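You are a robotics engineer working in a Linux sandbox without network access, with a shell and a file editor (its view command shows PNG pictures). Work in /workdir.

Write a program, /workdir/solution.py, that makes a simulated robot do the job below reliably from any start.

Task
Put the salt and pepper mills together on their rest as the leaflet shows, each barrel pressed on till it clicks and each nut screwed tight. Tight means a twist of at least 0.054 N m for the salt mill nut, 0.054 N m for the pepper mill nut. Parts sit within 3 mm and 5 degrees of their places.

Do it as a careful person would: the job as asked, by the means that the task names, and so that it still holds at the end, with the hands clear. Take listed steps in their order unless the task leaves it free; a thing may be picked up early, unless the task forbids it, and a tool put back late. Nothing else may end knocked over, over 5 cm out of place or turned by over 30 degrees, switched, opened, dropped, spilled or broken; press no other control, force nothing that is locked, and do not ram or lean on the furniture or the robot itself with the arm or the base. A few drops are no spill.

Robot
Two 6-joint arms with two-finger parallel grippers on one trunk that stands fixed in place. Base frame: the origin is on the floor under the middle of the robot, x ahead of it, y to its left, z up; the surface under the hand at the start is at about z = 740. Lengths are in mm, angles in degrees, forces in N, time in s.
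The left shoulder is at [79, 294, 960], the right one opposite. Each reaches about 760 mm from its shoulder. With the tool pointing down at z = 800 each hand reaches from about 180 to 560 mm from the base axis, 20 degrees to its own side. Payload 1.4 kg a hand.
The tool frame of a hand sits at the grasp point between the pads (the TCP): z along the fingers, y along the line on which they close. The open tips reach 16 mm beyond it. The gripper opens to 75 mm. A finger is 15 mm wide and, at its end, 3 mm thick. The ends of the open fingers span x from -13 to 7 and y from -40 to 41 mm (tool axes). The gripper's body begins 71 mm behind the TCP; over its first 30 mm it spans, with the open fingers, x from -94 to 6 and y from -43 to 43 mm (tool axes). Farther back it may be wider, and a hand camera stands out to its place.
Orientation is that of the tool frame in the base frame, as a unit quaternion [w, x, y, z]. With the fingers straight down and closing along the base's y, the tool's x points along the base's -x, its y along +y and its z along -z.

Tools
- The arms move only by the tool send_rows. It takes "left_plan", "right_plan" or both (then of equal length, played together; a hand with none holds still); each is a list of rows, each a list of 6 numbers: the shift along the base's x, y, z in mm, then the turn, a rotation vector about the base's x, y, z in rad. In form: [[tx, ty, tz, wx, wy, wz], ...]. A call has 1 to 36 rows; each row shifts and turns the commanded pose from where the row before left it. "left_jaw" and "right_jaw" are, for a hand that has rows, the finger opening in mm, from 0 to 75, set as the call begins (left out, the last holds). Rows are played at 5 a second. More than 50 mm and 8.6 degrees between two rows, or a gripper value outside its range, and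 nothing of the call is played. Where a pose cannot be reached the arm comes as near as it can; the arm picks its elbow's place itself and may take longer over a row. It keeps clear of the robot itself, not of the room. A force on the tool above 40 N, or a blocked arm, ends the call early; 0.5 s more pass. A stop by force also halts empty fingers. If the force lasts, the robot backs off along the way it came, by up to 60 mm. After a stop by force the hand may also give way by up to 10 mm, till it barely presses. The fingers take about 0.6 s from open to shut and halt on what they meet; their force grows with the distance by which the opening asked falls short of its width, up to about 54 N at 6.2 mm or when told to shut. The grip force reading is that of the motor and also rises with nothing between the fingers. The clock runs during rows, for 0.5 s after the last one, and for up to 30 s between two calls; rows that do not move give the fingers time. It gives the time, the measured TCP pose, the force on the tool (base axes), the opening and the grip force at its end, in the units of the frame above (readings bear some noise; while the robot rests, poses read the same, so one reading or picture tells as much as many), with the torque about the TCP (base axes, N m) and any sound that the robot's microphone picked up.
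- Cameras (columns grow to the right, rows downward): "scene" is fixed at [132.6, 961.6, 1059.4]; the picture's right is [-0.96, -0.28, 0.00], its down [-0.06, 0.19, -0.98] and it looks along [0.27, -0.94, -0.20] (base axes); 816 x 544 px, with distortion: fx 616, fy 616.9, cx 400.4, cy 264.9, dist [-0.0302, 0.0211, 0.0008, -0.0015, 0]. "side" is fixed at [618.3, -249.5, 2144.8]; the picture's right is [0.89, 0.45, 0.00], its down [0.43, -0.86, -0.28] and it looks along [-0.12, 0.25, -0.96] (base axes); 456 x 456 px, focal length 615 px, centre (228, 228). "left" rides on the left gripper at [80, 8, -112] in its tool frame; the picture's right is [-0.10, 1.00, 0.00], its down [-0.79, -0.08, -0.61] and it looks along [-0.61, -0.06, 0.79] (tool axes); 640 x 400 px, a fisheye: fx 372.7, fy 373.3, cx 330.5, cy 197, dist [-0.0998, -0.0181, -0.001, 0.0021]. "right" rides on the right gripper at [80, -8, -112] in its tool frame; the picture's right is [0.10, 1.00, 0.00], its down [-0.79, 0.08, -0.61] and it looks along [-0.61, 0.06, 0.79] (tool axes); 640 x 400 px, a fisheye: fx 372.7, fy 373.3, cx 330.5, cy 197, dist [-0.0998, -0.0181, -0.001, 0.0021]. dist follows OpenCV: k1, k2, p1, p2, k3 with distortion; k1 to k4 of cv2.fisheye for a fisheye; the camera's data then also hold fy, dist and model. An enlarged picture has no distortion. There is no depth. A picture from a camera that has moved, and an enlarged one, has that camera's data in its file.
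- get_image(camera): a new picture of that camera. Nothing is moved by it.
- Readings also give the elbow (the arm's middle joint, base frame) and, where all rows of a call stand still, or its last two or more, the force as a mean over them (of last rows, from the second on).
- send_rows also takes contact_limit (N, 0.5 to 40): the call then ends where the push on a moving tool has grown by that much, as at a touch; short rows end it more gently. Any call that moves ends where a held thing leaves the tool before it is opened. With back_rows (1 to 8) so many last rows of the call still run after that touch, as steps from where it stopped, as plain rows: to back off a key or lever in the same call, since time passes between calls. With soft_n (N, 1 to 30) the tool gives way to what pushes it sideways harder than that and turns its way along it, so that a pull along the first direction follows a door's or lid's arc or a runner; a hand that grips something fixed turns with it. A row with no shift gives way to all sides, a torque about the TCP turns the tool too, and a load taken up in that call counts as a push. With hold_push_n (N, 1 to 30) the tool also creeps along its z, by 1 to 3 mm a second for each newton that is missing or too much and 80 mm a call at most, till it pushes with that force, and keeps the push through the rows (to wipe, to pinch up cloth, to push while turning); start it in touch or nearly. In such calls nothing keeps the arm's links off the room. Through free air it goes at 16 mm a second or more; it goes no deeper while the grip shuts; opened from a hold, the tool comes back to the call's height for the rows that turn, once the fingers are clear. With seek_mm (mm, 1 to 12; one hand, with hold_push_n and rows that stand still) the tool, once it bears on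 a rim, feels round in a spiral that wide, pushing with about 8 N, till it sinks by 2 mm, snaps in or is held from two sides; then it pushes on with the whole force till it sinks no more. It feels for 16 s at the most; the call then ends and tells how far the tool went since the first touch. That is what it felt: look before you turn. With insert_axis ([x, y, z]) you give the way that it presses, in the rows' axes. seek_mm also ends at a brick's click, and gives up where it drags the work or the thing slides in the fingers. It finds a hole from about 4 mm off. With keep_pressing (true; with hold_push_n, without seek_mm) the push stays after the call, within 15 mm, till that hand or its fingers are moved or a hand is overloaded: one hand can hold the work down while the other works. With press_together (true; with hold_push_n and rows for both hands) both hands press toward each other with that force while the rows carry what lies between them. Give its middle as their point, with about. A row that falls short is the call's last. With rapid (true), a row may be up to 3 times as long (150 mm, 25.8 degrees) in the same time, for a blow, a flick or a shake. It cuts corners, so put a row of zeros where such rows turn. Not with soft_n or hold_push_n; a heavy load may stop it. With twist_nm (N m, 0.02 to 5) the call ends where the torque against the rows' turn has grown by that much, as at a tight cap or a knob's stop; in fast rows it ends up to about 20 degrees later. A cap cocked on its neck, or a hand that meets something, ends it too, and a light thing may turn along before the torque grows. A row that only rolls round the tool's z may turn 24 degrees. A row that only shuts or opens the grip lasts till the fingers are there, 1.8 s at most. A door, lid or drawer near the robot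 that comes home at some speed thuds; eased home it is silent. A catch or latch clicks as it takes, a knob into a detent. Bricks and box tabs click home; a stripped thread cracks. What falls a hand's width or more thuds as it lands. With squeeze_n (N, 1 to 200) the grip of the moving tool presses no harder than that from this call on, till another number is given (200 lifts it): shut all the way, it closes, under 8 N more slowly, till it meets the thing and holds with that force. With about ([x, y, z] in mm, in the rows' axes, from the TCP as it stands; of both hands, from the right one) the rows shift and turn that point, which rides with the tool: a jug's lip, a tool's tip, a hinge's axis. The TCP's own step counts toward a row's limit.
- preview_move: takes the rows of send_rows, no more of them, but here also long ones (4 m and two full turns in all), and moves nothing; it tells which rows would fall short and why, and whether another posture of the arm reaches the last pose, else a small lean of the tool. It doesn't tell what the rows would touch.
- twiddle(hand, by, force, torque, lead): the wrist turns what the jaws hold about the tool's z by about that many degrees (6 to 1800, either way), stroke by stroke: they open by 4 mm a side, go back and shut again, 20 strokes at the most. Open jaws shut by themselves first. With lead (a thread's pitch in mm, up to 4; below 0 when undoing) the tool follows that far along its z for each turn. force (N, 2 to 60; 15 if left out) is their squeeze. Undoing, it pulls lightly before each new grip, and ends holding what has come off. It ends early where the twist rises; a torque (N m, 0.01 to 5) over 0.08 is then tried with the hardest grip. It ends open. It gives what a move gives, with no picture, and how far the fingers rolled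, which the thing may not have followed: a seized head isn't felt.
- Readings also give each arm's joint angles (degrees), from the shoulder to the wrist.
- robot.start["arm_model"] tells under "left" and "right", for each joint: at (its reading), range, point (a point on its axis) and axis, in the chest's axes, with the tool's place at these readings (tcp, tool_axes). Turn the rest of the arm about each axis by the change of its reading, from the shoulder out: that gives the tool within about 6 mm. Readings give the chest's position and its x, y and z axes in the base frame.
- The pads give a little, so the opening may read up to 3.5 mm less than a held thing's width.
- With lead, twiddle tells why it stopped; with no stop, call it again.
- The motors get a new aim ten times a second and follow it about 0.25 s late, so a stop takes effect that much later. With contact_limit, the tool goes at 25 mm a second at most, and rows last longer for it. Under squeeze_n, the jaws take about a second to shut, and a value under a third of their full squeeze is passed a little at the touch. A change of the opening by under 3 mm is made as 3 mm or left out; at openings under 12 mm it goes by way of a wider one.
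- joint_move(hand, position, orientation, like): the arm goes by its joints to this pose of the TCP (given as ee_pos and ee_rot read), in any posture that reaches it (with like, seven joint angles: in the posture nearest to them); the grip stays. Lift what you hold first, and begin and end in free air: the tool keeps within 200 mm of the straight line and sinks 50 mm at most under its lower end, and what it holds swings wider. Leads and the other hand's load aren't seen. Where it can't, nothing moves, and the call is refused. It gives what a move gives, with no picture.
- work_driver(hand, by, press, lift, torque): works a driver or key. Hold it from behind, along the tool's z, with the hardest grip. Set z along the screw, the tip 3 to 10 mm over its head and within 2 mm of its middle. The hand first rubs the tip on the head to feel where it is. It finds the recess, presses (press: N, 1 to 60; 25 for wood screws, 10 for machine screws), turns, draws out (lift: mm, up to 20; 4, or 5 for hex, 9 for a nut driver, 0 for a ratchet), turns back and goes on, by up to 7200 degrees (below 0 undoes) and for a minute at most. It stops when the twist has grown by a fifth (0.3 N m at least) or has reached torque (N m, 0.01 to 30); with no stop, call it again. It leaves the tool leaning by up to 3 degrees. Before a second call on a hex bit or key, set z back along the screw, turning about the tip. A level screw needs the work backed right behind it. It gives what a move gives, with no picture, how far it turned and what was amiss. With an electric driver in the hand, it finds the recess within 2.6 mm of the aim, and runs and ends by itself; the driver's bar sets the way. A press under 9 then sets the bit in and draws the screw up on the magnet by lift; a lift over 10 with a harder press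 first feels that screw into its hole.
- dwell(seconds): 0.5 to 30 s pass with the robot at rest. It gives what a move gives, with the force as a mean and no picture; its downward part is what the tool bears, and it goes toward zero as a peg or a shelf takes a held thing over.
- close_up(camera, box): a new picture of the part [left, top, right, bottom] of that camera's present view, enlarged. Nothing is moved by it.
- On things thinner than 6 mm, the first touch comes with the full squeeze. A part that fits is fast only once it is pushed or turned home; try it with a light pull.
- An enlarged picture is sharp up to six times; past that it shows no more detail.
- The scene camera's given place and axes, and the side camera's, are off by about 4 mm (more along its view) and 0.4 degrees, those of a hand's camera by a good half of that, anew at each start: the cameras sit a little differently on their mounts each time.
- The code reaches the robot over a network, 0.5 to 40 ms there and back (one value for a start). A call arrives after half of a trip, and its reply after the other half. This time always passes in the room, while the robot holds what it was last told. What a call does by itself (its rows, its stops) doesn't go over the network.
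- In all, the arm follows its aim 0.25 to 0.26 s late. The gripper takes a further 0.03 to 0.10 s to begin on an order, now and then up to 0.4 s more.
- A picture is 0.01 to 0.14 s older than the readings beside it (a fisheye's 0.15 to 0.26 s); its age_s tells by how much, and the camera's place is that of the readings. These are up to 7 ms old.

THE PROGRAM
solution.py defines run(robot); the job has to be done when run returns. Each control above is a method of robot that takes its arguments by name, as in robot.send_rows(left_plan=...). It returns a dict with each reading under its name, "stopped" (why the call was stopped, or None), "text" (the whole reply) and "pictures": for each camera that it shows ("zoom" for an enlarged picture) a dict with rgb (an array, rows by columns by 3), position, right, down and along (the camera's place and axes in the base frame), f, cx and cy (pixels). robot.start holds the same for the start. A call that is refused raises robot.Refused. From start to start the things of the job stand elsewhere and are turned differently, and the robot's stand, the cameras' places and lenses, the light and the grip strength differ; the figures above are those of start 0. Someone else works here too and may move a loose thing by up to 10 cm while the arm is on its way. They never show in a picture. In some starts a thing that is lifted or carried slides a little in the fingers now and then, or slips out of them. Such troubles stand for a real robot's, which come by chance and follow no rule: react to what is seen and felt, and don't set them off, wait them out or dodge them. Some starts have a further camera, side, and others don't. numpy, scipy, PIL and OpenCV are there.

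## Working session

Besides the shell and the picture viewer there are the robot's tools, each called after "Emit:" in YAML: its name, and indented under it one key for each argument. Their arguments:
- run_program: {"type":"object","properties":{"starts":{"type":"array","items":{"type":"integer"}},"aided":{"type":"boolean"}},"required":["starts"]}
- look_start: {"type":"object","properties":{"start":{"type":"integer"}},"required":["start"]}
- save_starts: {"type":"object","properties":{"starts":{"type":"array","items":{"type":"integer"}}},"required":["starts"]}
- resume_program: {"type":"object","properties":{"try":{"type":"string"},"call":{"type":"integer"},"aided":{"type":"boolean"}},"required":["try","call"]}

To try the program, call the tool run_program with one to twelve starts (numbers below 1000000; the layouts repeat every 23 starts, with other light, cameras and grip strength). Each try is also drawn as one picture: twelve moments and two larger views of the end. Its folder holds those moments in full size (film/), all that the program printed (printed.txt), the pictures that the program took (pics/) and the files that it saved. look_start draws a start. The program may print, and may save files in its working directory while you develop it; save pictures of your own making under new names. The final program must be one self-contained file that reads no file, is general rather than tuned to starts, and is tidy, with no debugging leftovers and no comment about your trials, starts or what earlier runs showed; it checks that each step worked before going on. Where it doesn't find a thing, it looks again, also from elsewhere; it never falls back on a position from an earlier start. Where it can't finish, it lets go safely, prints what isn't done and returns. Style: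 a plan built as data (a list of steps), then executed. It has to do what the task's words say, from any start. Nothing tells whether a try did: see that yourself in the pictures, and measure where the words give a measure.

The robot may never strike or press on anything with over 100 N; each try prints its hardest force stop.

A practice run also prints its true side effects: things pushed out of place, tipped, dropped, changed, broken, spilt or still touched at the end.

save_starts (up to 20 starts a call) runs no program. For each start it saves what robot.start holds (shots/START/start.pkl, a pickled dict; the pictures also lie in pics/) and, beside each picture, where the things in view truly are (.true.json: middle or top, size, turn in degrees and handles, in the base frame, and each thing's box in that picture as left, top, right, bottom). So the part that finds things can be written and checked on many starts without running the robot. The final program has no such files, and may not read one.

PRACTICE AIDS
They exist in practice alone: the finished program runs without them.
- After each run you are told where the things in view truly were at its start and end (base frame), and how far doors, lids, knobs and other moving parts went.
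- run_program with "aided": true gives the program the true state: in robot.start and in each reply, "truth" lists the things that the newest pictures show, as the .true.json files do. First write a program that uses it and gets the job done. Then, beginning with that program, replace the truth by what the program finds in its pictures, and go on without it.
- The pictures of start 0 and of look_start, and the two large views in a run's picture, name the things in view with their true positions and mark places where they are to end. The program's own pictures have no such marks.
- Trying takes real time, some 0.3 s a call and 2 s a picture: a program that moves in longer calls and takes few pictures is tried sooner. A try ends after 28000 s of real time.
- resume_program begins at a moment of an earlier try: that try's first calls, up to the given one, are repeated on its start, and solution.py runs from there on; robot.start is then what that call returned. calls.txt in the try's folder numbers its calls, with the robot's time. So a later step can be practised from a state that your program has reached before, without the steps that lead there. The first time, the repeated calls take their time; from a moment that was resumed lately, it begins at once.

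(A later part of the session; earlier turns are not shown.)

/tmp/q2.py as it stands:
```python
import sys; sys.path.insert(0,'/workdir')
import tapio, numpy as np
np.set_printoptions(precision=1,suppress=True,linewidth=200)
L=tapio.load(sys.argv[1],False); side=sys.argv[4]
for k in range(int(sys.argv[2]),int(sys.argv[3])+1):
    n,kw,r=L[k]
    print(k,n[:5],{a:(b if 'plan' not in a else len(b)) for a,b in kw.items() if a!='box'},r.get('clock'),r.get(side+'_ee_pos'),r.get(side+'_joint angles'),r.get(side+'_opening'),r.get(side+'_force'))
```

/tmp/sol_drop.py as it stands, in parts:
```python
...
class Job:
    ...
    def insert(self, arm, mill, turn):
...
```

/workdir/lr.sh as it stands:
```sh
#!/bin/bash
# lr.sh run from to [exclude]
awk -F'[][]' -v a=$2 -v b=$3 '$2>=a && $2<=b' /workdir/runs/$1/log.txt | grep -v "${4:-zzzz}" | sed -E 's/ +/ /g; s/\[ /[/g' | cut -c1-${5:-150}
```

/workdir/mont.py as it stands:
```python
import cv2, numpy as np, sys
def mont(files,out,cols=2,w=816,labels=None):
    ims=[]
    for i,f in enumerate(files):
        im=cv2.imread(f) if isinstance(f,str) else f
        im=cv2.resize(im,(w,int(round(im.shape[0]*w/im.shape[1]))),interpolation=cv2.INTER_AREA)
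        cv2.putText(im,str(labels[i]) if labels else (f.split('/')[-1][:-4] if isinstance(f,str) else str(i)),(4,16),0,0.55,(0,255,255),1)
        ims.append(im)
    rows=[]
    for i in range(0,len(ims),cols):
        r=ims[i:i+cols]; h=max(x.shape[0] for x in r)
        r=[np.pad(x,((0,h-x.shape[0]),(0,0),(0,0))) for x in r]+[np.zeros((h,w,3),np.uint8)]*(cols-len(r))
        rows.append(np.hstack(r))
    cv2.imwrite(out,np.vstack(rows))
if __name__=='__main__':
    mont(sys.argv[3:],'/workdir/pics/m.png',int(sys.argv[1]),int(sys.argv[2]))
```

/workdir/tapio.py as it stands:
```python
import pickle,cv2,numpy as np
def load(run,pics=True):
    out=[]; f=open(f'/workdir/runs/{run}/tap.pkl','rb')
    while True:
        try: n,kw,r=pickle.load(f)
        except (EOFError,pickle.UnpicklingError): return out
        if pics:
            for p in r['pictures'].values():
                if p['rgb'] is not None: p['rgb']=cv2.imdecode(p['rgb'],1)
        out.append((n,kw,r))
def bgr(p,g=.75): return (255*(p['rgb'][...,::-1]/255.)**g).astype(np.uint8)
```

View /workdir/pics/m.png

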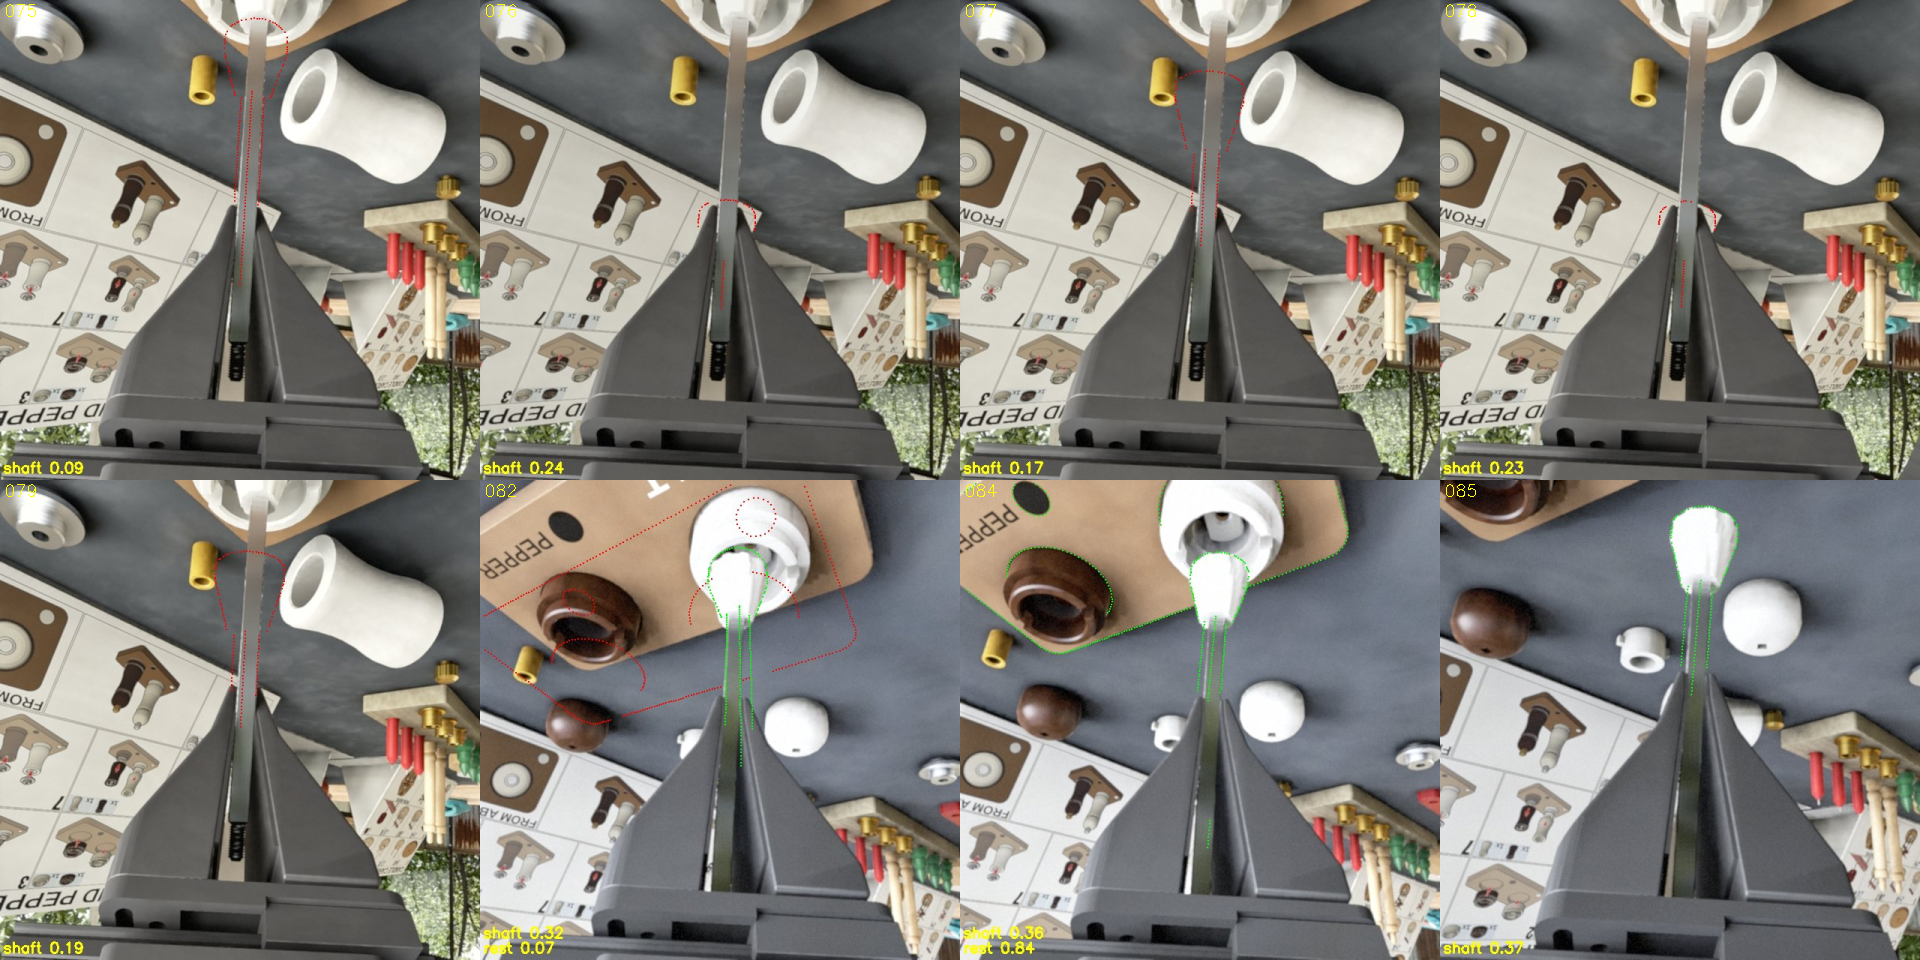

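```bash
cd /workdir && ./lr.sh 023_start6 345 430 "key\|inspect" | grep -v "see rest" | head -120
```

```text
[346] v114 l see ring 0.64 s0 n103 d[0. -0.2 -0. -0.1 0. ] 
[346] v114 l see foot 0.73 s2 n323 d[-0.2 0.7 0.2 -0.1 -0.1] 
[347] v115 r see ring 0.79 s13 n100 d[-1.2 -1.9 1.3 -0.3 0.1] 
[347] v115 r see foot 0.61 s7 n385 d[-1.9 -1.5 1.4 0.1 0.2] 
[347] line_up miss [1.7 -0.6 0.8] turn [-0.3 -0.5 -23.4]
[350] v116 l see ring 0.71 s0 n103 d[-0.2 0.2 -0. 0.2 0. ] 
[350] v116 l see foot 0.75 s2 n315 d[-0.4 0.5 0.2 -0. -0.2] 
[351] v117 r see ring 0.65 s0 n81 d[0.2 -0.5 0.8 -0.2 -0.2] MOVED
[351] v117 r see foot 0.62 s17 n356 d[-1.7 -1.5 1.8 -0. 0.2] 
[351] line_up miss [0.4 2.9 -3.6] turn [0.3 0.6 -0.7]
[353] v118 l see ring 0.80 s8 n97 d[-0.8 0.8 -0.3 -0.2 -0.4] 
[353] v118 l see foot 0.77 s1 n323 d[-0.4 0.3 0.2 -0.1 -0.2] 
[354] v119 r see ring 0.62 s8 n80 d[-0.6 -0.6 0.9 0.3 0.1] 
[354] v119 r see foot 0.62 s13 n344 d[-1.5 -1.3 1.6 -0. 0.2] 
[354] line_up miss [-0.7 1.1 -2.9] turn [-0.4 -0.4 -0. ]
[355] lower 23.4 p0 miss [-0.9 0. 3.5] F [-0.4 -0.1 0.2]
[356] lower 18.4 p0 miss [-0.1 -0.5 3.2] F [-0.5 0.5 -0.4]
[357] lower 13.4 p0 miss [0.4 -0.8 3.5] F [-0.9 -0.1 0.5]
[358] lower 10.9 p0 miss [0.5 -1.1 4.4] F [1.3 -1.1 -1.3]
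[359] lower 10.9 p0 miss [0.7 -0.2 4.1] F [-1. -0.7 -0.1]
[360] lower 11.4 p1 miss [-2.4 1.2 -0.1] F [0.6 0. 1.4]
[361] lower 8.9 p0 miss [-0.2 0.1 3.6] F [-0.5 0.1 -0.8]
[362] lower 9.0 p1 miss [-1.1 0.9 1.6] F [-1.5 0.4 -0.1]
[363] lower 6.5 p0 miss [-0.3 0.6 3.9] F [-0.5 0.1 -0.1]
[364] lower 7.0 p1 miss [-0.9 0.4 2.4] F [0. -0.3 0.6]
[365] lower 4.5 p0 miss [0.7 -0.1 4.4] F [0.2 -1.6 -2.5]
[366] lower 5.4 p1 miss [0.1 0.3 2. ] F [1.4 -0.5 0.1]
[367] lower 2.9 p0 miss [0.4 0.3 4.3] F [0. -0.2 -0.4]
[368] lower 3.7 p1 miss [-0.1 0.2 2.6] F [0.9 -1.9 0.7]
[369] lower 2.8 p2 miss [-0.9 0.6 1.2] F [1.4 -0.3 0.3]
[370] lower 0.3 p0 miss [1.1 -0.3 4.7] F [-0.7 -0.2 -0.2]
[371] lower 1.5 p1 miss [-0.3 0.4 1.9] F [-1.2 0.3 1.4]
[372] lower -1.0 p0 miss [-0.1 0.3 3.1] F [0.4 -0.6 -0.2]
[373] lower -3.5 p0 miss [0.7 -0.2 4.9] F [-1.5 0.4 0.3]
[374] lower -2.1 p1 miss [0.5 -0.3 3.1] F [0.1 0. 1.8]
[375] lower -2.5 p2 miss [0.2 -0.3 3.2] F [-0.6 -0.7 2.4]
[376] lower -2.8 p3 miss [0.2 -0.4 3.5] F [-0.9 -0.1 3. ]
[376] met 0.6671413084668529
[380] v120 r see ring 0.74 s7 n77 d[-1.8 -2.2 2.1 0.2 -0. ] 
[381] v121 l see ring 0.90 s14 n101 d[-1.2 0.4 -0.1 -0.3 -0.5] 
[381] SEATED salt ring [-0.3 -0.4 0.4] tilt 0.4 TRUE foot(483.0,75.0,767.0 y150.0 t0) shaft(483.0,75.0,829.0 y-122.0 t0) ring(483.0,75.0,780.0 y150.0 
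[381] ===== 8 fit the pepper mill's ring clock 500 real 1155 cpu 73
[381] PLAN ring at [461.8 -378.5 751. ] right pitch 54 bearing 350 pick 1.6 total 2.6
[385] v122 r see ring 0.70 s1 n166 d[-0.2 -0.3 -0.1 -0.4 -0.1] 
[387] v123 r see ring 0.73 s3 n162 d[-0.6 -0.9 0.1 -0.3 -0.1] 
[391] grip ring 33.1 force [-0.4 0.2 0.5] pads on part [0.3 0.4 21.1]
[393] v124 r see ring 0.74 s1 n113 d[-0.5 -0.3 0. -0.2 0.6] 
[393] place 0.9833091507210224 True [476. -25.2 773.9]
[395] v125 r see ring 0.81 s1 n98 d[0.3 0.2 -0.1 0.1 -0. ] 
[395] v125 r see shaft 0.07 s2 n155 d[0.7 -0.8 0.1 0.1 0. ] 
[396] v126 r see shaft 0.06 s1 n159 d[0.4 -0.6 -0. 0.2 0.1] 
[397] v127 r see shaft 0.13 s4 n166 d[-1.5 2.3 4.6 3.4 1.9] MOVED
[397] TROUBLE the shaft is not where it should be
[397] ===== 6 fit the pepper mill's shaft clock 528 real 1185 cpu 75
[401] v128 r see ring 0.61 s0 n110 d[0.1 0.2 -0.1 -0.1 -0. ] 
[403] lower 9.7 p0 miss [-0.4 -0.5 0. ] F [0.8 0.8 -1.5]
[404] lower 7.2 p0 miss [-0.3 0.5 0.1] F [0.1 0.2 -0.6]
[405] lower 4.7 p0 miss [-1.4 0.5 -0.2] F [-0.3 -0.5 -0.9]
[406] lower 2.2 p0 miss [-1.4 0.5 -0.3] F [0.5 0.5 -0.5]
[407] lower -0.3 p0 miss [-1.1 0.9 0.6] F [0.6 0.1 -0.5]
[408] lower -2.8 p0 miss [0.4 2.2 3.2] F [-1.8 -0.2 1.3]
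[409] lower -5.3 p0 miss [1.8 4.3 5.3] F [-0.9 -0.3 1.4]
[410] lower -3.4 p1 miss [1.9 4.6 3.6] F [0.2 -0.2 1.2]
[411] lower -3.4 p2 miss [1.3 4.5 3.1] F [0.4 0.7 2.8]
[412] lower -3.7 p3 miss [1.5 4.7 3.4] F [-0.4 -0.1 3. ]
[416] v129 r see ring 0.66 s5 n161 d[-2. -3.1 0.7 0.1 -0.2] 
[419] v130 r see shaft 0.09 s3 n296 d[-0. -0. 0.2 0.5 0.6] 
[420] v131 r see shaft 0.09 s3 n300 d[-0.1 0.7 0.2 -0.1 0. ] 
[422] v132 r see foot 0.40 s11 n496 d[0.3 -0.4 0.4 -0.4 0.3] 
[422] v132 r see head 0.58 s16 n121 d[2.2 1.1 -0.2 -0.1 -0.1] 
[422] v132 r see shaft 0.61 s3 n353 d[0.1 0.2 -0.2 0.2 0.2] 
[422] v132 r see ring 0.68 s2 n122 d[-0. -0.2 0.5 -0. -0.5] 
[422] v132 r see ring 0.69 s2 n194 d[0.5 0.6 -0.2 -0.2 0.1] 
[422] v132 r see nut 0.54 s16 n176 d[0.1 -0.3 1.3 0.1 -0.4] 
[422] v132 r see nut 0.59 s21 n170 d[1.6 1.7 0.6 0.6 -0. ] 
[422] v132 r see sleeve 0.60 s7 n225 d[-2.9 -0.5 4.2 -0.2 -0.9] 
[428] v137 r see foot 0.38 s14 n448 d[0.7 0.4 -0.3 0.2 0.3] 
[428] v137 r see ring 0.75 s3 n121 d[0.3 0.2 0.2 -0.1 -0.5] 
[428] v137 r see holder 0.97 s1 n101 d[-3.7 -1.5 0.2 -0.1 -0.2] MOVED
[428] v137 r see nut 0.50 s5 n167 d[-1.8 0.5 1.7 -0.4 -0.7] 
[429] v138 r see shaft 0.76 s11 n262 d[-0. 11.4 -1.5 0.1 0.1] 
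[429] TROUBLE no way is found to bring the shaft to its place
```

```bash
cd /workdir && ./lr.sh 023_start21 462 570 "key\|inspect" | grep -v "see rest" | head -130
```

```text
[462] lower 117.0 p0 miss [-0.6 0.1 1.8] F [-0.2 0.1 1.1]
[463] lower 114.5 p0 miss [-1.1 0.5 2.3] F [-2.2 0.4 0.2]
[464] lower 112.0 p0 miss [-0.7 0.3 3.4] F [2.2 -1.7 1. ]
[465] lower 109.5 p0 miss [-1.4 -0.4 2.6] F [0.2 -0.1 0.5]
[466] lower 107.0 p0 miss [-0.4 -0.9 3.8] F [-1.9 1.3 0.1]
[467] lower 104.5 p0 miss [-0.9 -0.8 3.7] F [-0.1 -0.1 0.9]
[468] lower 102.0 p0 miss [-1.2 -0.5 3.2] F [-0.2 0.3 0.4]
[469] lower 42.5 p0 miss [-0.5 -1.3 2.9] F [0.3 1.2 0.4]
[470] lower 40.0 p0 miss [-0.2 -1.2 3.2] F [-0.1 -0.3 1. ]
[471] lower 37.5 p0 miss [-0.5 -0.8 2.6] F [0.5 0.9 1.3]
[472] lower 35.0 p0 miss [0.2 -0.6 3.6] F [0.2 -1.1 0.2]
[473] lower 32.5 p0 miss [0.4 -0.8 2.8] F [-0.4 -0.2 0.8]
[474] lower 30.0 p0 miss [0.1 -0.6 2.6] F [1.1 -0.4 -0.1]
[475] lower 27.5 p0 miss [-0.4 -0.3 2.2] F [0. 0.2 -0.5]
[475] met 29.663052275595874
[479] v150 r see sleeve 0.72 s12 n65 d[1.6 0.2 1. 0.7 -0.2] 
[480] v151 l see sleeve 0.80 s1 n140 d[-0.4 0.2 0.7 -0.2 -0.3] 
[480] SEATED salt sleeve [0.7 -0.7 0.9] tilt 0.2 TRUE foot(490.0,60.0,767.0 y150.0 t0) shaft(490.0,60.0,829.0 y-51.0 t0) ring(491.0,60.0,780.0 y151.0 
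[480] ===== 10 fit the pepper mill's sleeve clock 667 real 1352 cpu 115
[480] PLAN sleeve at [380. -263.6 751.1] right pitch 24 bearing 10 pick 0.5 total 0.7
[484] v152 r see sleeve 0.06 s1 n228 d[-0. -0.2 0.7 -0.2 0. ] 
[485] v153 r see sleeve 0.06 s0 n224 d[0.1 0.2 -0.1 -0.2 -0.2] 
[485] TROUBLE the sleeve is not where it should be
[490] v154 r see barrel 0.79 s2 n332 d[1.2 0.6 -0. 0.1 -0.2] 
[490] v154 r see head 0.95 s1 n130 d[-0.4 -0.5 0.3 -0.2 0.2] 
[490] v154 r see holder 0.95 s14 n123 d[-0.7 -0.5 -0.4 -0.2 -0.3] 
[491] v155 r see sleeve 0.88 s1 n239 d[-0.1 0. 1.2 -0.1 -0.3] 
[491] PLAN sleeve at [305.1 -301.5 751. ] right pitch 138 bearing 350 pick 1.8 total 21.7
[494] v156 r see sleeve 0.87 s9 n224 d[2.1 0.2 2. -0.2 0.4] 
[496] v157 r see sleeve 0.85 s5 n222 d[0.6 0.3 2. -0.2 0.7] 
[499] grip sleeve 13.6 force [0.2 0.2 0.5] pads on part [-0.2 -0.1 6.9]
[501] v158 r see sleeve 0.89 s5 n188 d[0.7 -0.1 2.4 0. 1.3] 
[501] place 20.098994529442056 False [322.2 42.2 747.5]
[503] v159 r see sleeve 0.78 s3 n190 d[-1.1 -1.4 0.3 -0.3 0.7] 
[505] lower 8.1 p0 miss [0.4 0.6 0.3] F [0.7 0.4 1.1]
[506] lower 5.6 p0 miss [0.4 -0.5 -0. ] F [-1.4 -0.4 1.3]
[507] lower 3.1 p0 miss [0.6 -0.7 0.2] F [0. -0.6 -0.4]
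[508] lower 0.6 p0 miss [0.8 -1. 0.7] F [0.8 0.7 -1.3]
[509] lower -1.9 p0 miss [1.2 -0.2 2.7] F [-0.4 -0.6 2. ]
[510] lower -4.4 p0 miss [2.5 1.8 4.8] F [-0.6 -0.9 2.1]
[511] lower -3.1 p1 miss [2.4 1.7 3.4] F [-1.5 -1.2 2.6]
[512] lower -3.2 p2 miss [2.3 1.9 3.4] F [-2. -1.9 5.4]
[513] lower -3.3 p3 miss [2.2 1.7 3.2] F [-3.7 -3.7 7.2]
[517] v160 r see sleeve 0.83 s3 n227 d[-0.5 -0.2 -0.8 0. -0.1] 
[517] PLAN sleeve at [333.9 50.5 747.4] left pitch 60 bearing 350 pick 5.3 total 6.6
[521] v161 l see sleeve 0.95 s13 n119 d[1.1 3.3 0.8 0.1 0.2] 
[523] v162 l see sleeve 0.95 s1 n120 d[0.1 0.3 1. -0.1 0.2] 
[531] grip sleeve 13.8 force [0.1 -0.1 8.3] pads on part [-2.1 -4.6 16.1]
[533] v163 l see sleeve 0.94 s12 n77 d[-1.6 -1.5 0. -0.2 -0.1] 
[533] place 1.3273367547432702 True [497.1 -38.6 815.9]
[534] WATCH cost 0.2 dist 300 from vertical 61 own 81 apart 90
[537] v164 l see sleeve 0.81 s1 n76 d[0.5 -0.4 -0.1 0.2 0.1] 
[537] v164 l see shaft 0.71 s16 n168 d[1.8 -1.5 0.7 2.3 0.1] MOVED
[538] v165 r see sleeve 0.88 s4 n95 d[-0.1 -3.1 0.7 0. 0.4] 
[538] v165 r see shaft 0.74 s25 n167 d[0.5 4.6 -3.6 -2.5 -0.1] MOVED
[538] line_up miss [0.8 5.9 -0.8] turn [1. 1.2 0.5]
[540] v166 l see sleeve 0.74 s0 n77 d[-0.1 0.2 -0. 0.2 -0.1] 
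[540] v166 l see shaft 0.75 s22 n175 d[2.2 -1.9 1.2 2.6 -0.2] MOVED
[541] v167 r see sleeve 0.88 s2 n85 d[-1.5 -2. 1.3 0.2 0.3] 
[541] v167 r see shaft 0.77 s26 n186 d[1.1 3.9 -3.8 -2.5 0. ] MOVED
[541] line_up miss [1. 1.4 -5.5] turn [0.7 0.3 0.4]
[542] lower 127.5 p0 miss [0.4 0.8 -3.1] F [1.6 -0.5 -0.1]
[543] lower 122.9 p0 miss [0.6 0.3 -1.3] F [1. -1.5 1.1]
[544] lower 120.1 p0 miss [1.1 -1.2 1.4] F [0. 0.1 1.1]
[545] lower 117.6 p0 miss [2.6 -2.2 3.9] F [0.2 -0.1 1.3]
[546] lower 117.9 p1 miss [2.4 -2.5 3.1] F [-1.3 0.4 0.9]
[547] lower 117.5 p2 miss [2. -3. 3.] F [-0.6 0.4 3. ]
[548] lower 117.0 p3 miss [2.4 -3.1 3.5] F [0. -0.2 3. ]
[548] TROUBLE the sleeve is held up 121 mm above its seat
[555] !! send_rows None left hand out of reach, approached as far as the arm can: row 10 (row 10: the arm would meet the robot's body; short by 4.0 mm
[555] TROUBLE the left arm was stopped: out of reach
[558] v168 l see sleeve 0.96 s1 n74 d[-0.7 0.3 -0. 0.5 0.3] 
[558] place 1.3419760456544885 True [496.7 -38.8 816. ]
[559] !! send_rows None left hand out of reach, approached as far as the arm can: row 2 (row 2: the arm would meet the robot's body; short by 11.0 mm 
[559] TROUBLE the left arm was stopped: out of reach
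[562] v169 l see sleeve 0.94 s1 n76 d[-0.7 0.3 -0. 0.4 0.2] 
[562] place 1.9243635750361132 True [496.6 -38.8 816. ]
[563] WATCH cost 1.7 dist 350 from vertical 61 own 82 apart 78
[565] v170 l see sleeve 0.94 s0 n75 d[-0.4 0.1 -0. 0.3 0. ] 
[565] v170 l see shaft 0.23 s7 n91 d[0.7 3.4 -1.6 -0. 0.5] 
[566] v171 r see sleeve 0.98 s3 n59 d[-1.4 -3.1 -0. 0.3 0.4] 
[566] v171 r see shaft 0.04 s0 n139 d[0.4 0. 0.1 0. -0.2] 
[567] v172 l see shaft 0.26 s7 n95 d[0.1 0.6 -1.4 -1.1 0.6] 
[568] v173 l see shaft 0.26 s7 n92 d[-0.3 0.7 -2.4 -1.1 0.7] 
[568] TROUBLE the shaft is not where it should be
[568] ===== 6 fit the pepper mill's shaft clock 803 real 1506 cpu 134
```

```bash
cd /workdir && ./lr.sh 023_start21 533 541 "key\|inspect" | grep "rest"; python3 /tmp/q2.py 023_start21 534 565 left | grep -v close | cut -c1-170; grep -o "row [0-9]*: the arm would meet the robot[^)]*" runs/023_start21/log.txt; python3 mont.py 4 480 runs/023_start21/v/{164,165,166,167,168,169,170,171}.jpg
```

```text
534 send_ {'left_plan': 33} 762.8 [495.9, -25.4, 939.5] [35.6, 24.4, 0.0, 102.5, -5.8, 85.3, -3.4] 13.8 [0.7, -0.1, -0.2]
535 send_ {'right_plan': 14} 766.3 [495.9, -25.4, 939.5] [35.6, 24.4, 0.0, 102.5, -5.8, 85.3, -3.4] 13.8 [-0.7, 0.2, -0.9]
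536 send_ {'right_plan': 3, 'right_jaw': 75.0} 767.6 [495.8, -25.5, 939.5] [35.6, 24.4, 0.0, 102.5, -5.8, 85.3, -3.4] 13.8 [-0.6, 0.4, 0.3]
539 send_ {'left_plan': 9} 770.5 [495.9, -29.4, 935.1] [36.1, 25.0, 0.0, 103.5, -8.4, 85.9, -3.4] 13.8 [0.6, -0.4, 0.1]
542 send_ {'left_plan': 1} 771.8 [494.9, -30.0, 932.0] [36.1, 25.2, 0.0, 104.4, -9.9, 85.5, -3.5] 13.8 [1.6, -0.5, -0.1]
543 send_ {'left_plan': 1} 772.5 [495.1, -30.5, 929.0] [36.2, 25.4, 0.0, 105.1, -11.2, 85.6, -3.4] 13.8 [1.0, -1.5, 1.1]
544 send_ {'left_plan': 1} 773.2 [495.4, -31.9, 928.9] [36.3, 25.6, 0.0, 105.3, -12.0, 85.7, -3.4] 13.8 [0.0, 0.1, 1.1]
545 send_ {'left_plan': 1} 773.9 [496.9, -32.9, 928.7] [36.3, 25.8, 0.0, 105.3, -12.7, 85.7, -3.4] 13.8 [0.2, -0.1, 1.3]
546 send_ {'left_plan': 1} 774.6 [496.7, -33.1, 928.3] [36.3, 25.8, 0.0, 105.5, -13.0, 85.6, -3.3] 13.8 [-1.3, 0.4, 0.9]
547 send_ {'left_plan': 1} 775.4 [496.1, -33.5, 927.8] [36.4, 25.9, 0.0, 105.6, -13.2, 85.7, -3.3] 13.8 [-0.6, 0.4, 3.0]
548 send_ {'left_plan': 1} 776.1 [496.5, -33.4, 927.8] [36.3, 25.9, 0.0, 105.9, -13.8, 85.7, -3.4] 13.8 [0.0, -0.2, 3.0]
549 send_ {'right_plan': 3} 777.2 [496.4, -33.5, 927.6] [36.3, 25.9, 0.0, 105.9, -13.8, 85.7, -3.3] 13.8 [0.8, 0.5, 5.1]
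550 send_ {'right_plan': 2} 778.1 [496.4, -33.5, 927.6] [36.3, 25.9, 0.0, 105.9, -13.8, 85.7, -3.3] 13.8 [-0.5, 1.2, 3.9]
551 send_ {'left_plan': 4} 779.4 [497.2, -34.3, 928.5] [36.4, 25.9, 0.0, 106.5, -15.3, 85.9, -3.3] 13.8 [-2.6, 2.1, 0.8]
552 send_ {'left_plan': 2} 780.3 [497.3, -34.2, 928.7] [36.4, 25.8, 0.0, 106.5, -15.3, 85.9, -3.3] 13.8 [-0.2, 0.7, 0.7]
553 send_ {'left_plan': 5} 781.8 [496.9, -34.1, 929.4] [36.5, 25.7, 0.0, 106.1, -14.4, 86.1, -3.3] 13.8 [-0.4, -0.4, -0.2]
554 send_ {'right_plan': 16} 785.7 [496.9, -34.2, 929.6] [36.5, 25.7, 0.0, 106.1, -14.3, 86.1, -3.3] 13.8 [-0.1, 0.2, -0.8]
555 send_ {'left_plan': 13} 788.4 [322.7, 42.7, 808.9] [57.8, 20.1, 0.0, 149.3, -39.8, 127.4, 26.8] 13.8 [-0.3, 0.2, 0.3]
556 send_ {'left_plan': 3} 789.5 [321.8, 46.2, 804.6] [57.9, 21.0, 0.0, 149.7, -40.7, 128.1, 26.7] 13.8 [-0.7, 0.0, 0.4]
557 send_ {'left_plan': 2} 790.5 [321.7, 46.2, 804.6] [57.9, 21.0, 0.0, 149.7, -40.7, 128.1, 26.7] 13.8 [0.4, -0.4, 0.9]
559 send_ {'left_plan': 14} 791.8 [322.0, 47.0, 808.0] [57.8, 19.9, 0.0, 149.8, -39.6, 128.1, 26.7] 13.8 [-0.6, -0.4, -0.1]
560 send_ {'left_plan': 3} 793.0 [321.3, 47.7, 807.4] [57.8, 19.9, 0.0, 150.0, -39.7, 128.1, 26.7] 13.8 [0.4, 0.0, -0.4]
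561 send_ {'left_plan': 2} 793.9 [321.3, 47.7, 807.4] [57.8, 19.9, 0.0, 150.0, -39.7, 128.1, 26.7] 13.8 [-0.1, -1.5, -0.5]
563 send_ {'left_plan': 17} 798.3 [492.0, -37.3, 958.5] [47.2, 30.2, 0.0, 88.0, 10.7, 128.0, 25.7] 13.8 [2.0, -1.6, 0.2]
564 send_ {'right_plan': 19} 802.8 [492.0, -37.2, 958.0] [47.2, 30.3, 0.0, 88.0, 10.7, 128.1, 25.7] 13.8 [-0.5, -0.8, -0.7]
row 10: the arm would meet the robot's body; short by 4.0 mm and 0.0 degrees
row 2: the arm would meet the robot's body; short by 11.0 mm and 0.0 degrees
row 14: the arm would meet the robot's body; short by 4.0 mm and 0.0 degrees
row 6: the arm would meet the robot's body; short by 4.0 mm and 0.0 degrees
row 1: the arm would meet the robot's body; short by 4.0 mm and 0.0 degrees
```

View /workdir/pics/m.png

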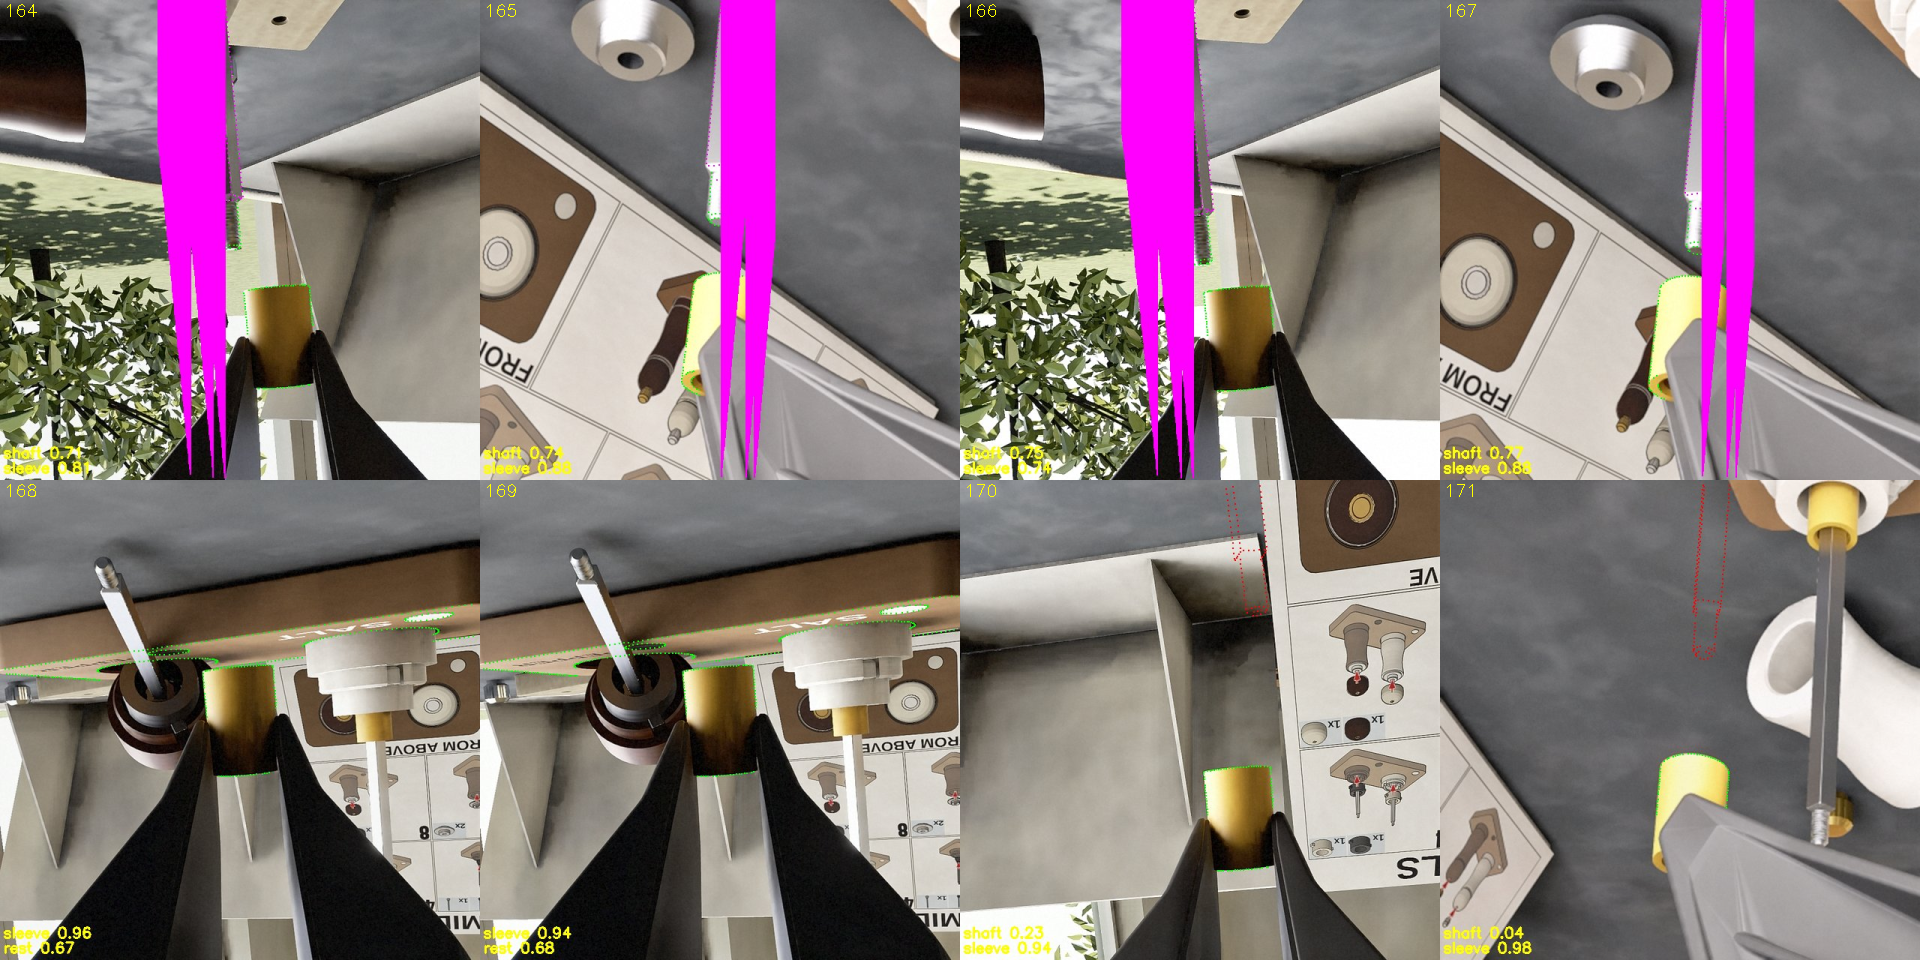

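```bash
cd /workdir && cat > cmdp.py <<'E'
# commanded vs measured pose: cmdp.py RUN FROM TO SIDE
import sys; sys.path.insert(0,'/workdir')
import tapio, numpy as np
from scipy.spatial.transform import Rotation as R
np.set_printoptions(precision=1,suppress=True,linewidth=200)
L=tapio.load(sys.argv[1],False); side=sys.argv[4]
def meas(r): return np.array(r[side+'_ee_pos']),R.from_quat(np.roll(r[side+'_ee_rot'],-1))
p,q=meas(L[0][2])
for k,(n,kw,r) in enumerate(L):
    if side+'_plan' not in kw: continue
    for row in kw[side+'_plan']: p=p+row[:3]; q=R.from_rotvec(row[3:])*q
    mp,mq=meas(r)
    if int(sys.argv[2])<=k<=int(sys.argv[3]): print(k,len(kw[side+'_plan']),'cmd',p,'lag',mp-p,np.degrees((mq*q.inv()).as_rotvec()),'F',r[side+'_force'],r[side+'_opening'],r['stopped'] or '')
    if r['stopped']: p,q=mp,mq
E
python3 cmdp.py 023_start21 520 556 left
```

```text
520 3 cmd [338.5  53.9 799.7] lag [-0.9  1.4  1.4] [-0.1 -0.1 -0. ] F [-0.2, 0.0, 0.0] 31.8 
522 6 cmd [338.5  54.5 771.4] lag [-0.4 -0.9  0.9] [-0.1 -0.   0.1] F [-0.5, -0.3, 0.0] 31.8 
524 5 cmd [337.8  55.4 759.6] lag [ 1.2 -1.8  2.6] [-0.4 -0.2  0.3] F [0.7, -0.1, 0.4] 31.8 
525 1 cmd [336.5  56.4 755.1] lag [ 2.  -2.3  5.5] [-0.5 -0.4  0.2] F [-0.2, 0.4, 3.3] 31.8 
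526 1 cmd [335.5  57.  752.5] lag [ 2.9 -2.6  8.4] [-0.6 -0.2  0.2] F [-1.5, 1.0, 4.2] 31.8 
527 1 cmd [334.6  57.6 749.8] lag [ 4.2 -4.3 10.9] [-0.7 -0.4  0.2] F [1.4, -0.5, 5.6] 31.8 
528 1 cmd [333.2  58.6 747.1] lag [ 6.7 -3.8 13.2] [-0.8 -0.5  0.3] F [-0.1, -0.2, 8.6] 31.6 
529 1 cmd [331.9  59.5 744.8] lag [ 7.7 -5.5 15.2] [-1.  -0.8  0.2] F [-0.7, 0.8, 9.8] 31.6 
530 1 cmd [330.2  60.3 742.8] lag [ 9.2 -6.  16.9] [-1.6 -1.3  0.1] F [-0.1, 0.6, 9.4] 31.6 
531 6 cmd [330.2  60.3 742.8] lag [11.5 -7.7 16.2] [-2.4 -2.4 -0.2] F [-0.6, 0.1, 8.1] 13.8 
532 7 cmd [335.6  57.6 771. ] lag [-1.5 -0.4 -2.3] [-0.3  0.7  0.2] F [-0.1, -0.5, -0.5] 13.8 
534 33 cmd [496.7 -27.7 939.7] lag [-0.8  2.3 -0.2] [-0.1  0.3  0.2] F [0.7, -0.1, -0.2] 13.8 
539 9 cmd [494.8 -30.4 931.3] lag [1.1 1.  3.8] [0.1 0.  0.3] F [0.6, -0.4, 0.1] 13.8 
542 1 cmd [494.1 -31.  929.2] lag [0.8 1.  2.8] [ 0.2 -0.   0.1] F [1.6, -0.5, -0.1] 13.8 
543 1 cmd [493.8 -31.2 924.6] lag [1.3 0.7 4.4] [-0.  -0.3  0.3] F [1.0, -1.5, 1.1] 13.8 
544 1 cmd [493.8 -31.2 921.8] lag [ 1.6 -0.7  7.1] [-0.4 -0.7  0.1] F [0.0, 0.1, 1.1] 13.8 
545 1 cmd [493.7 -31.2 919.2] lag [ 3.2 -1.7  9.5] [-0.6 -1.   0. ] F [0.2, -0.1, 1.3] 13.8 
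546 1 cmd [490.1 -28.3 910.6] lag [ 6.6 -4.8 17.7] [-1.8 -2.3  0. ] F [-1.3, 0.4, 0.9] 13.8 
547 1 cmd [486.2 -25.4 901.4] lag [ 9.9 -8.1 26.4] [-2.8 -3.9  0. ] F [-0.6, 0.4, 3.0] 13.8 
548 1 cmd [482.2 -22.3 892.3] lag [ 14.3 -11.1  35.5] [-4.  -5.5 -0.1] F [0.0, -0.2, 3.0] 13.8 
551 4 cmd [495.8 -33.7 921.9] lag [ 1.4 -0.6  6.6] [-0.7 -0.8  0.2] F [-2.6, 2.1, 0.8] 13.8 
552 2 cmd [495.8 -33.7 921.9] lag [ 1.5 -0.5  6.8] [-0.7 -0.8  0.2] F [-0.2, 0.7, 0.7] 13.8 
553 5 cmd [496.7 -34.4 934.2] lag [ 0.2  0.3 -4.8] [0.1 0.2 0.2] F [-0.4, -0.4, -0.2] 13.8 
555 13 cmd [317.3  50.8 803.8] lag [ 5.4 -8.1  5.1] [-0.6  0.6 -1.2] F [-0.3, 0.2, 0.3] 13.8 
556 3 cmd [315.6  52.9 800.8] lag [ 6.2 -6.7  3.8] [-0.2  0.5 -0.8] F [-0.7, 0.0, 0.4] 13.8 
```

```bash
cd /workdir && cat > trk.py <<'E'
# truth timeline of one thing: trk.py RUN NAME [from to]
import sys; sys.path.insert(0,'/workdir')
import tapio, numpy as np
L=tapio.load(sys.argv[1],False); last=None; lk=0
for k,(n,kw,r) in enumerate(L):
    t=r.get('truth') or []
    if isinstance(t,dict): t=t.get('things',[])
    for x in t:
        if x['name']==sys.argv[2] and 'centre' in x:
            c=np.array(x['centre'])
            if last is None or np.abs(c-last).max()>1.5: print(f'{lk}->{k}',x['centre'],x['yaw'],x['tilt']); last=c
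            lk=k
E
python3 trk.py 023_start6 "pepper mill shaft"; ./lr.sh 023_start6 300 347 "lower\|inspect" | grep -v "see rest" | head -70
```

```text
0->0 [667.0, -104.0, 828.0] -95.0 0
249->250 [662.0, -107.0, 833.0] -74.0 1
251->252 [475.0, -35.0, 866.0] -52.0 7
256->257 [480.0, -28.0, 851.0] -51.0 2
259->260 [478.0, -25.0, 854.0] -52.0 1
262->263 [481.0, -25.0, 859.0] -52.0 1
263->264 [481.0, -26.0, 856.0] -52.0 0
265->266 [479.0, -27.0, 854.0] -52.0 0
266->267 [482.0, -25.0, 853.0] -52.0 1
267->268 [479.0, -28.0, 850.0] -52.0 0
268->269 [482.0, -26.0, 852.0] -52.0 1
269->270 [478.0, -28.0, 848.0] -52.0 1
270->271 [482.0, -26.0, 850.0] -52.0 1
271->272 [479.0, -27.0, 847.0] -52.0 0
272->273 [481.0, -26.0, 849.0] -52.0 1
275->276 [480.0, -27.0, 846.0] -52.0 0
276->277 [482.0, -26.0, 848.0] -52.0 1
277->278 [480.0, -27.0, 846.0] -52.0 0
279->280 [479.0, -27.0, 844.0] -52.0 0
280->281 [482.0, -26.0, 846.0] -52.0 1
281->282 [479.0, -28.0, 843.0] -52.0 1
283->284 [481.0, -27.0, 845.0] -52.0 1
284->285 [480.0, -27.0, 843.0] -52.0 1
285->286 [482.0, -27.0, 843.0] -52.0 1
287->288 [480.0, -28.0, 839.0] -52.0 1
288->289 [483.0, -26.0, 842.0] -52.0 1
289->290 [480.0, -28.0, 839.0] -52.0 1
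290->291 [483.0, -25.0, 842.0] -52.0 1
291->292 [481.0, -26.0, 840.0] -52.0 0
292->293 [483.0, -25.0, 841.0] -52.0 1
293->294 [481.0, -27.0, 839.0] -52.0 0
294->295 [483.0, -26.0, 840.0] -52.0 1
306->307 [481.0, -27.0, 832.0] -52.0 1
307->308 [483.0, -27.0, 832.0] -52.0 0
309->310 [481.0, -27.0, 830.0] -52.0 0
321->322 [491.0, -88.0, 768.0] 106.0 111
[305] wiggle 10.3 -> 11.6 [2.2 0.2 0.3]
[306] wiggle 10.3 -> 10.8 [-0.8 0.3 2. ]
[307] wiggle 10.3 -> 5.4 [1.8 0.8 -0.3]
[316] met 0.4389515957276444
[320] v106 l see shaft 0.60 s3 n197 d[-1.1 0.2 0.2 -0.3 0.2] 
[321] v107 r see shaft 0.63 s14 n379 d[1.7 -0.1 1. -1.1 2. ] MOVED
[321] SEATED pepper shaft [1.1 -0.4 1.2] tilt 2.1 TRUE foot(482.0,-26.0,767.0 y-141.0 t0) shaft(482.0,-27.0,829.0 y-52.0 t0)
[321] ===== 7 fit the salt mill's ring clock 403 real 943 cpu 66
[321] PLAN ring at [552.1 349.9 751. ] left pitch 54 bearing 350 pick 1.4 total 4.6
[325] v108 l see ring 0.86 s5 n171 d[-0.7 1.4 -1. 0.1 -0.3] 
[325] key 8.5 now 8.5 peak 26 next 15 world 8.4
[327] v109 l see ring 0.82 s2 n157 d[-0.1 0.2 -0.5 -0. -0.2] 
[327] key 8.5 now 8.5 peak 22 next 21 world 8.4
[330] grip ring 32.9 force [0.3 -0.2 0.5] pads on part [-0.3 0.1 19.1]
[332] v110 l see ring 0.79 s1 n101 d[0.6 -0.1 -0.1 0.2 0.2] 
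[332] key 8.5 now 32.0 peak 27 next 20 world 8.6
[332] place 3.2734423026593076 True [476.6 74.8 773.8]
[334] v111 l see ring 0.76 s0 n106 d[0.2 -0.1 -0.1 0. -0. ] 
[334] key 32.0 now 32.0 peak 19 next 15 world -6.2
[334] v111 l see shaft 0.70 s9 n140 d[-0.7 -1.4 -1.7 0.2 -0.2] 
[334] line_up miss [-0.8 5.4 -1.1] turn [0.8 1. 23.7]
[337] v112 l see ring 0.73 s2 n104 d[0.1 -0.7 -0.1 -0. 0. ] 
[337] key 8.5 now 171.0 peak 16 next 15 world -53.1
[337] v112 l see shaft 0.63 s4 n129 d[1. -1.2 -1.2 -0.1 -0.2] 
[337] line_up miss [-0.3 -2.8 -1.7] turn [0.1 -0.1 -23.4]
[340] v113 l see ring 0.76 s0 n102 d[0.1 -0.1 -0. 0. 0. ] 
[340] key 32.0 now 32.0 peak 19 next 16 world -6.5
[340] v113 l see shaft 0.74 s4 n143 d[-0.6 -1.2 -1.1 -0.1 -0.1] 
[340] line_up miss [2.3 3.1 -4.6] turn [0.4 0.6 23.4]
[343] WATCH cost 0.1 dist 300 from vertical 61 own 76 apart 96
[346] v114 l see ring 0.64 s0 n103 d[0. -0.2 -0. -0.1 0. ] 
[346] key 32.0 now 32.5 peak 18 next 15 world -29.7
[346] v114 l see foot 0.73 s2 n323 d[-0.2 0.7 0.2 -0.1 -0.1] 
[346] key 57.5 now 57.5 peak 30 next 7 world 149.6
[347] v115 r see ring 0.79 s13 n100 d[-1.2 -1.9 1.3 -0.3 0.1] 
[347] key 8.5 now 9.0 peak 23 next 10 world -53.2
[347] v115 r see foot 0.61 s7 n385 d[-1.9 -1.5 1.4 0.1 0.2] 
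[347] key 58.0 now 58.5 peak 20 next 8 world 150.2
[347] line_up miss [1.7 -0.6 0.8] turn [-0.3 -0.5 -23.4]
```

```bash
cd /workdir && python3 cmdp.py 023_start6 316 323 right; python3 /tmp/q2.py 023_start6 316 322 right | cut -c1-200;  python3 mont.py 4 480 runs/023_start6/v/{106,107,108,109,110,111,113,115}.jpg
```

```text
316 1 cmd [475.2 -30.5 822.6] lag [ 6.1  6.  12.4] [ 1.3 -1.8  0.2] F [0.0, -1.4, 5.0] 5.3 
317 4 cmd [486.4 -22.4 843.3] lag [-4.1 -2.6 -6.5] [-1.   1.4 -0. ] F [-0.6, 0.0, -1.7] 5.3 
318 3 cmd [486.4 -22.4 843.3] lag [-2.6 -1.2 -5.5] [-0.7  1.  -0.1] F [-0.1, -1.2, 0.1] 20.2 
319 6 cmd [488.6 -21.9 868.1] lag [-0.8  0.  -6.1] [-0.5  0.5 -0. ] F [-0.1, -0.5, -0.9] 20.2 
322 21 cmd [ 260.9 -372.6  994.3] lag [0.7 1.9 0.2] [ 0.3  0.3 -0. ] F [0.5, -0.3, 1.0] 20.2 
316 send_ {'right_plan': 1} 399.2 [481.3, -24.5, 835.0] [33.4, 32.7, 0.0, 105.1, -0.8, 88.8, -7.4] 5.3 [0.0, -1.4, 5.0]
317 send_ {'right_plan': 4} 400.6 [482.3, -25.0, 836.8] [33.3, 32.7, 0.0, 104.7, -0.2, 88.7, -7.4] 5.3 [-0.6, 0.0, -1.7]
318 send_ {'right_plan': 3, 'right_jaw': 20.3} 401.7 [483.8, -23.6, 837.8] [33.4, 32.7, 0.0, 104.7, -0.7, 88.8, -7.4] 20.2 [-0.1, -1.2, 0.1]
319 send_ {'right_plan': 6} 403.4 [487.8, -21.9, 862.0] [33.3, 30.5, 0.0, 102.3, 3.1, 88.8, -7.4] 20.2 [-0.1, -0.5, -0.9]
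320 close {'camera': 'left'} None None None None None
321 close {'camera': 'right'} None None None None None
322 send_ {'right_plan': 21} 409.4 [261.6, -370.7, 994.5] [-13.7, -4.0, 0.0, 105.3, 78.5, 92.4, -18.4] 20.2 [0.5, -0.3, 1.0]
```

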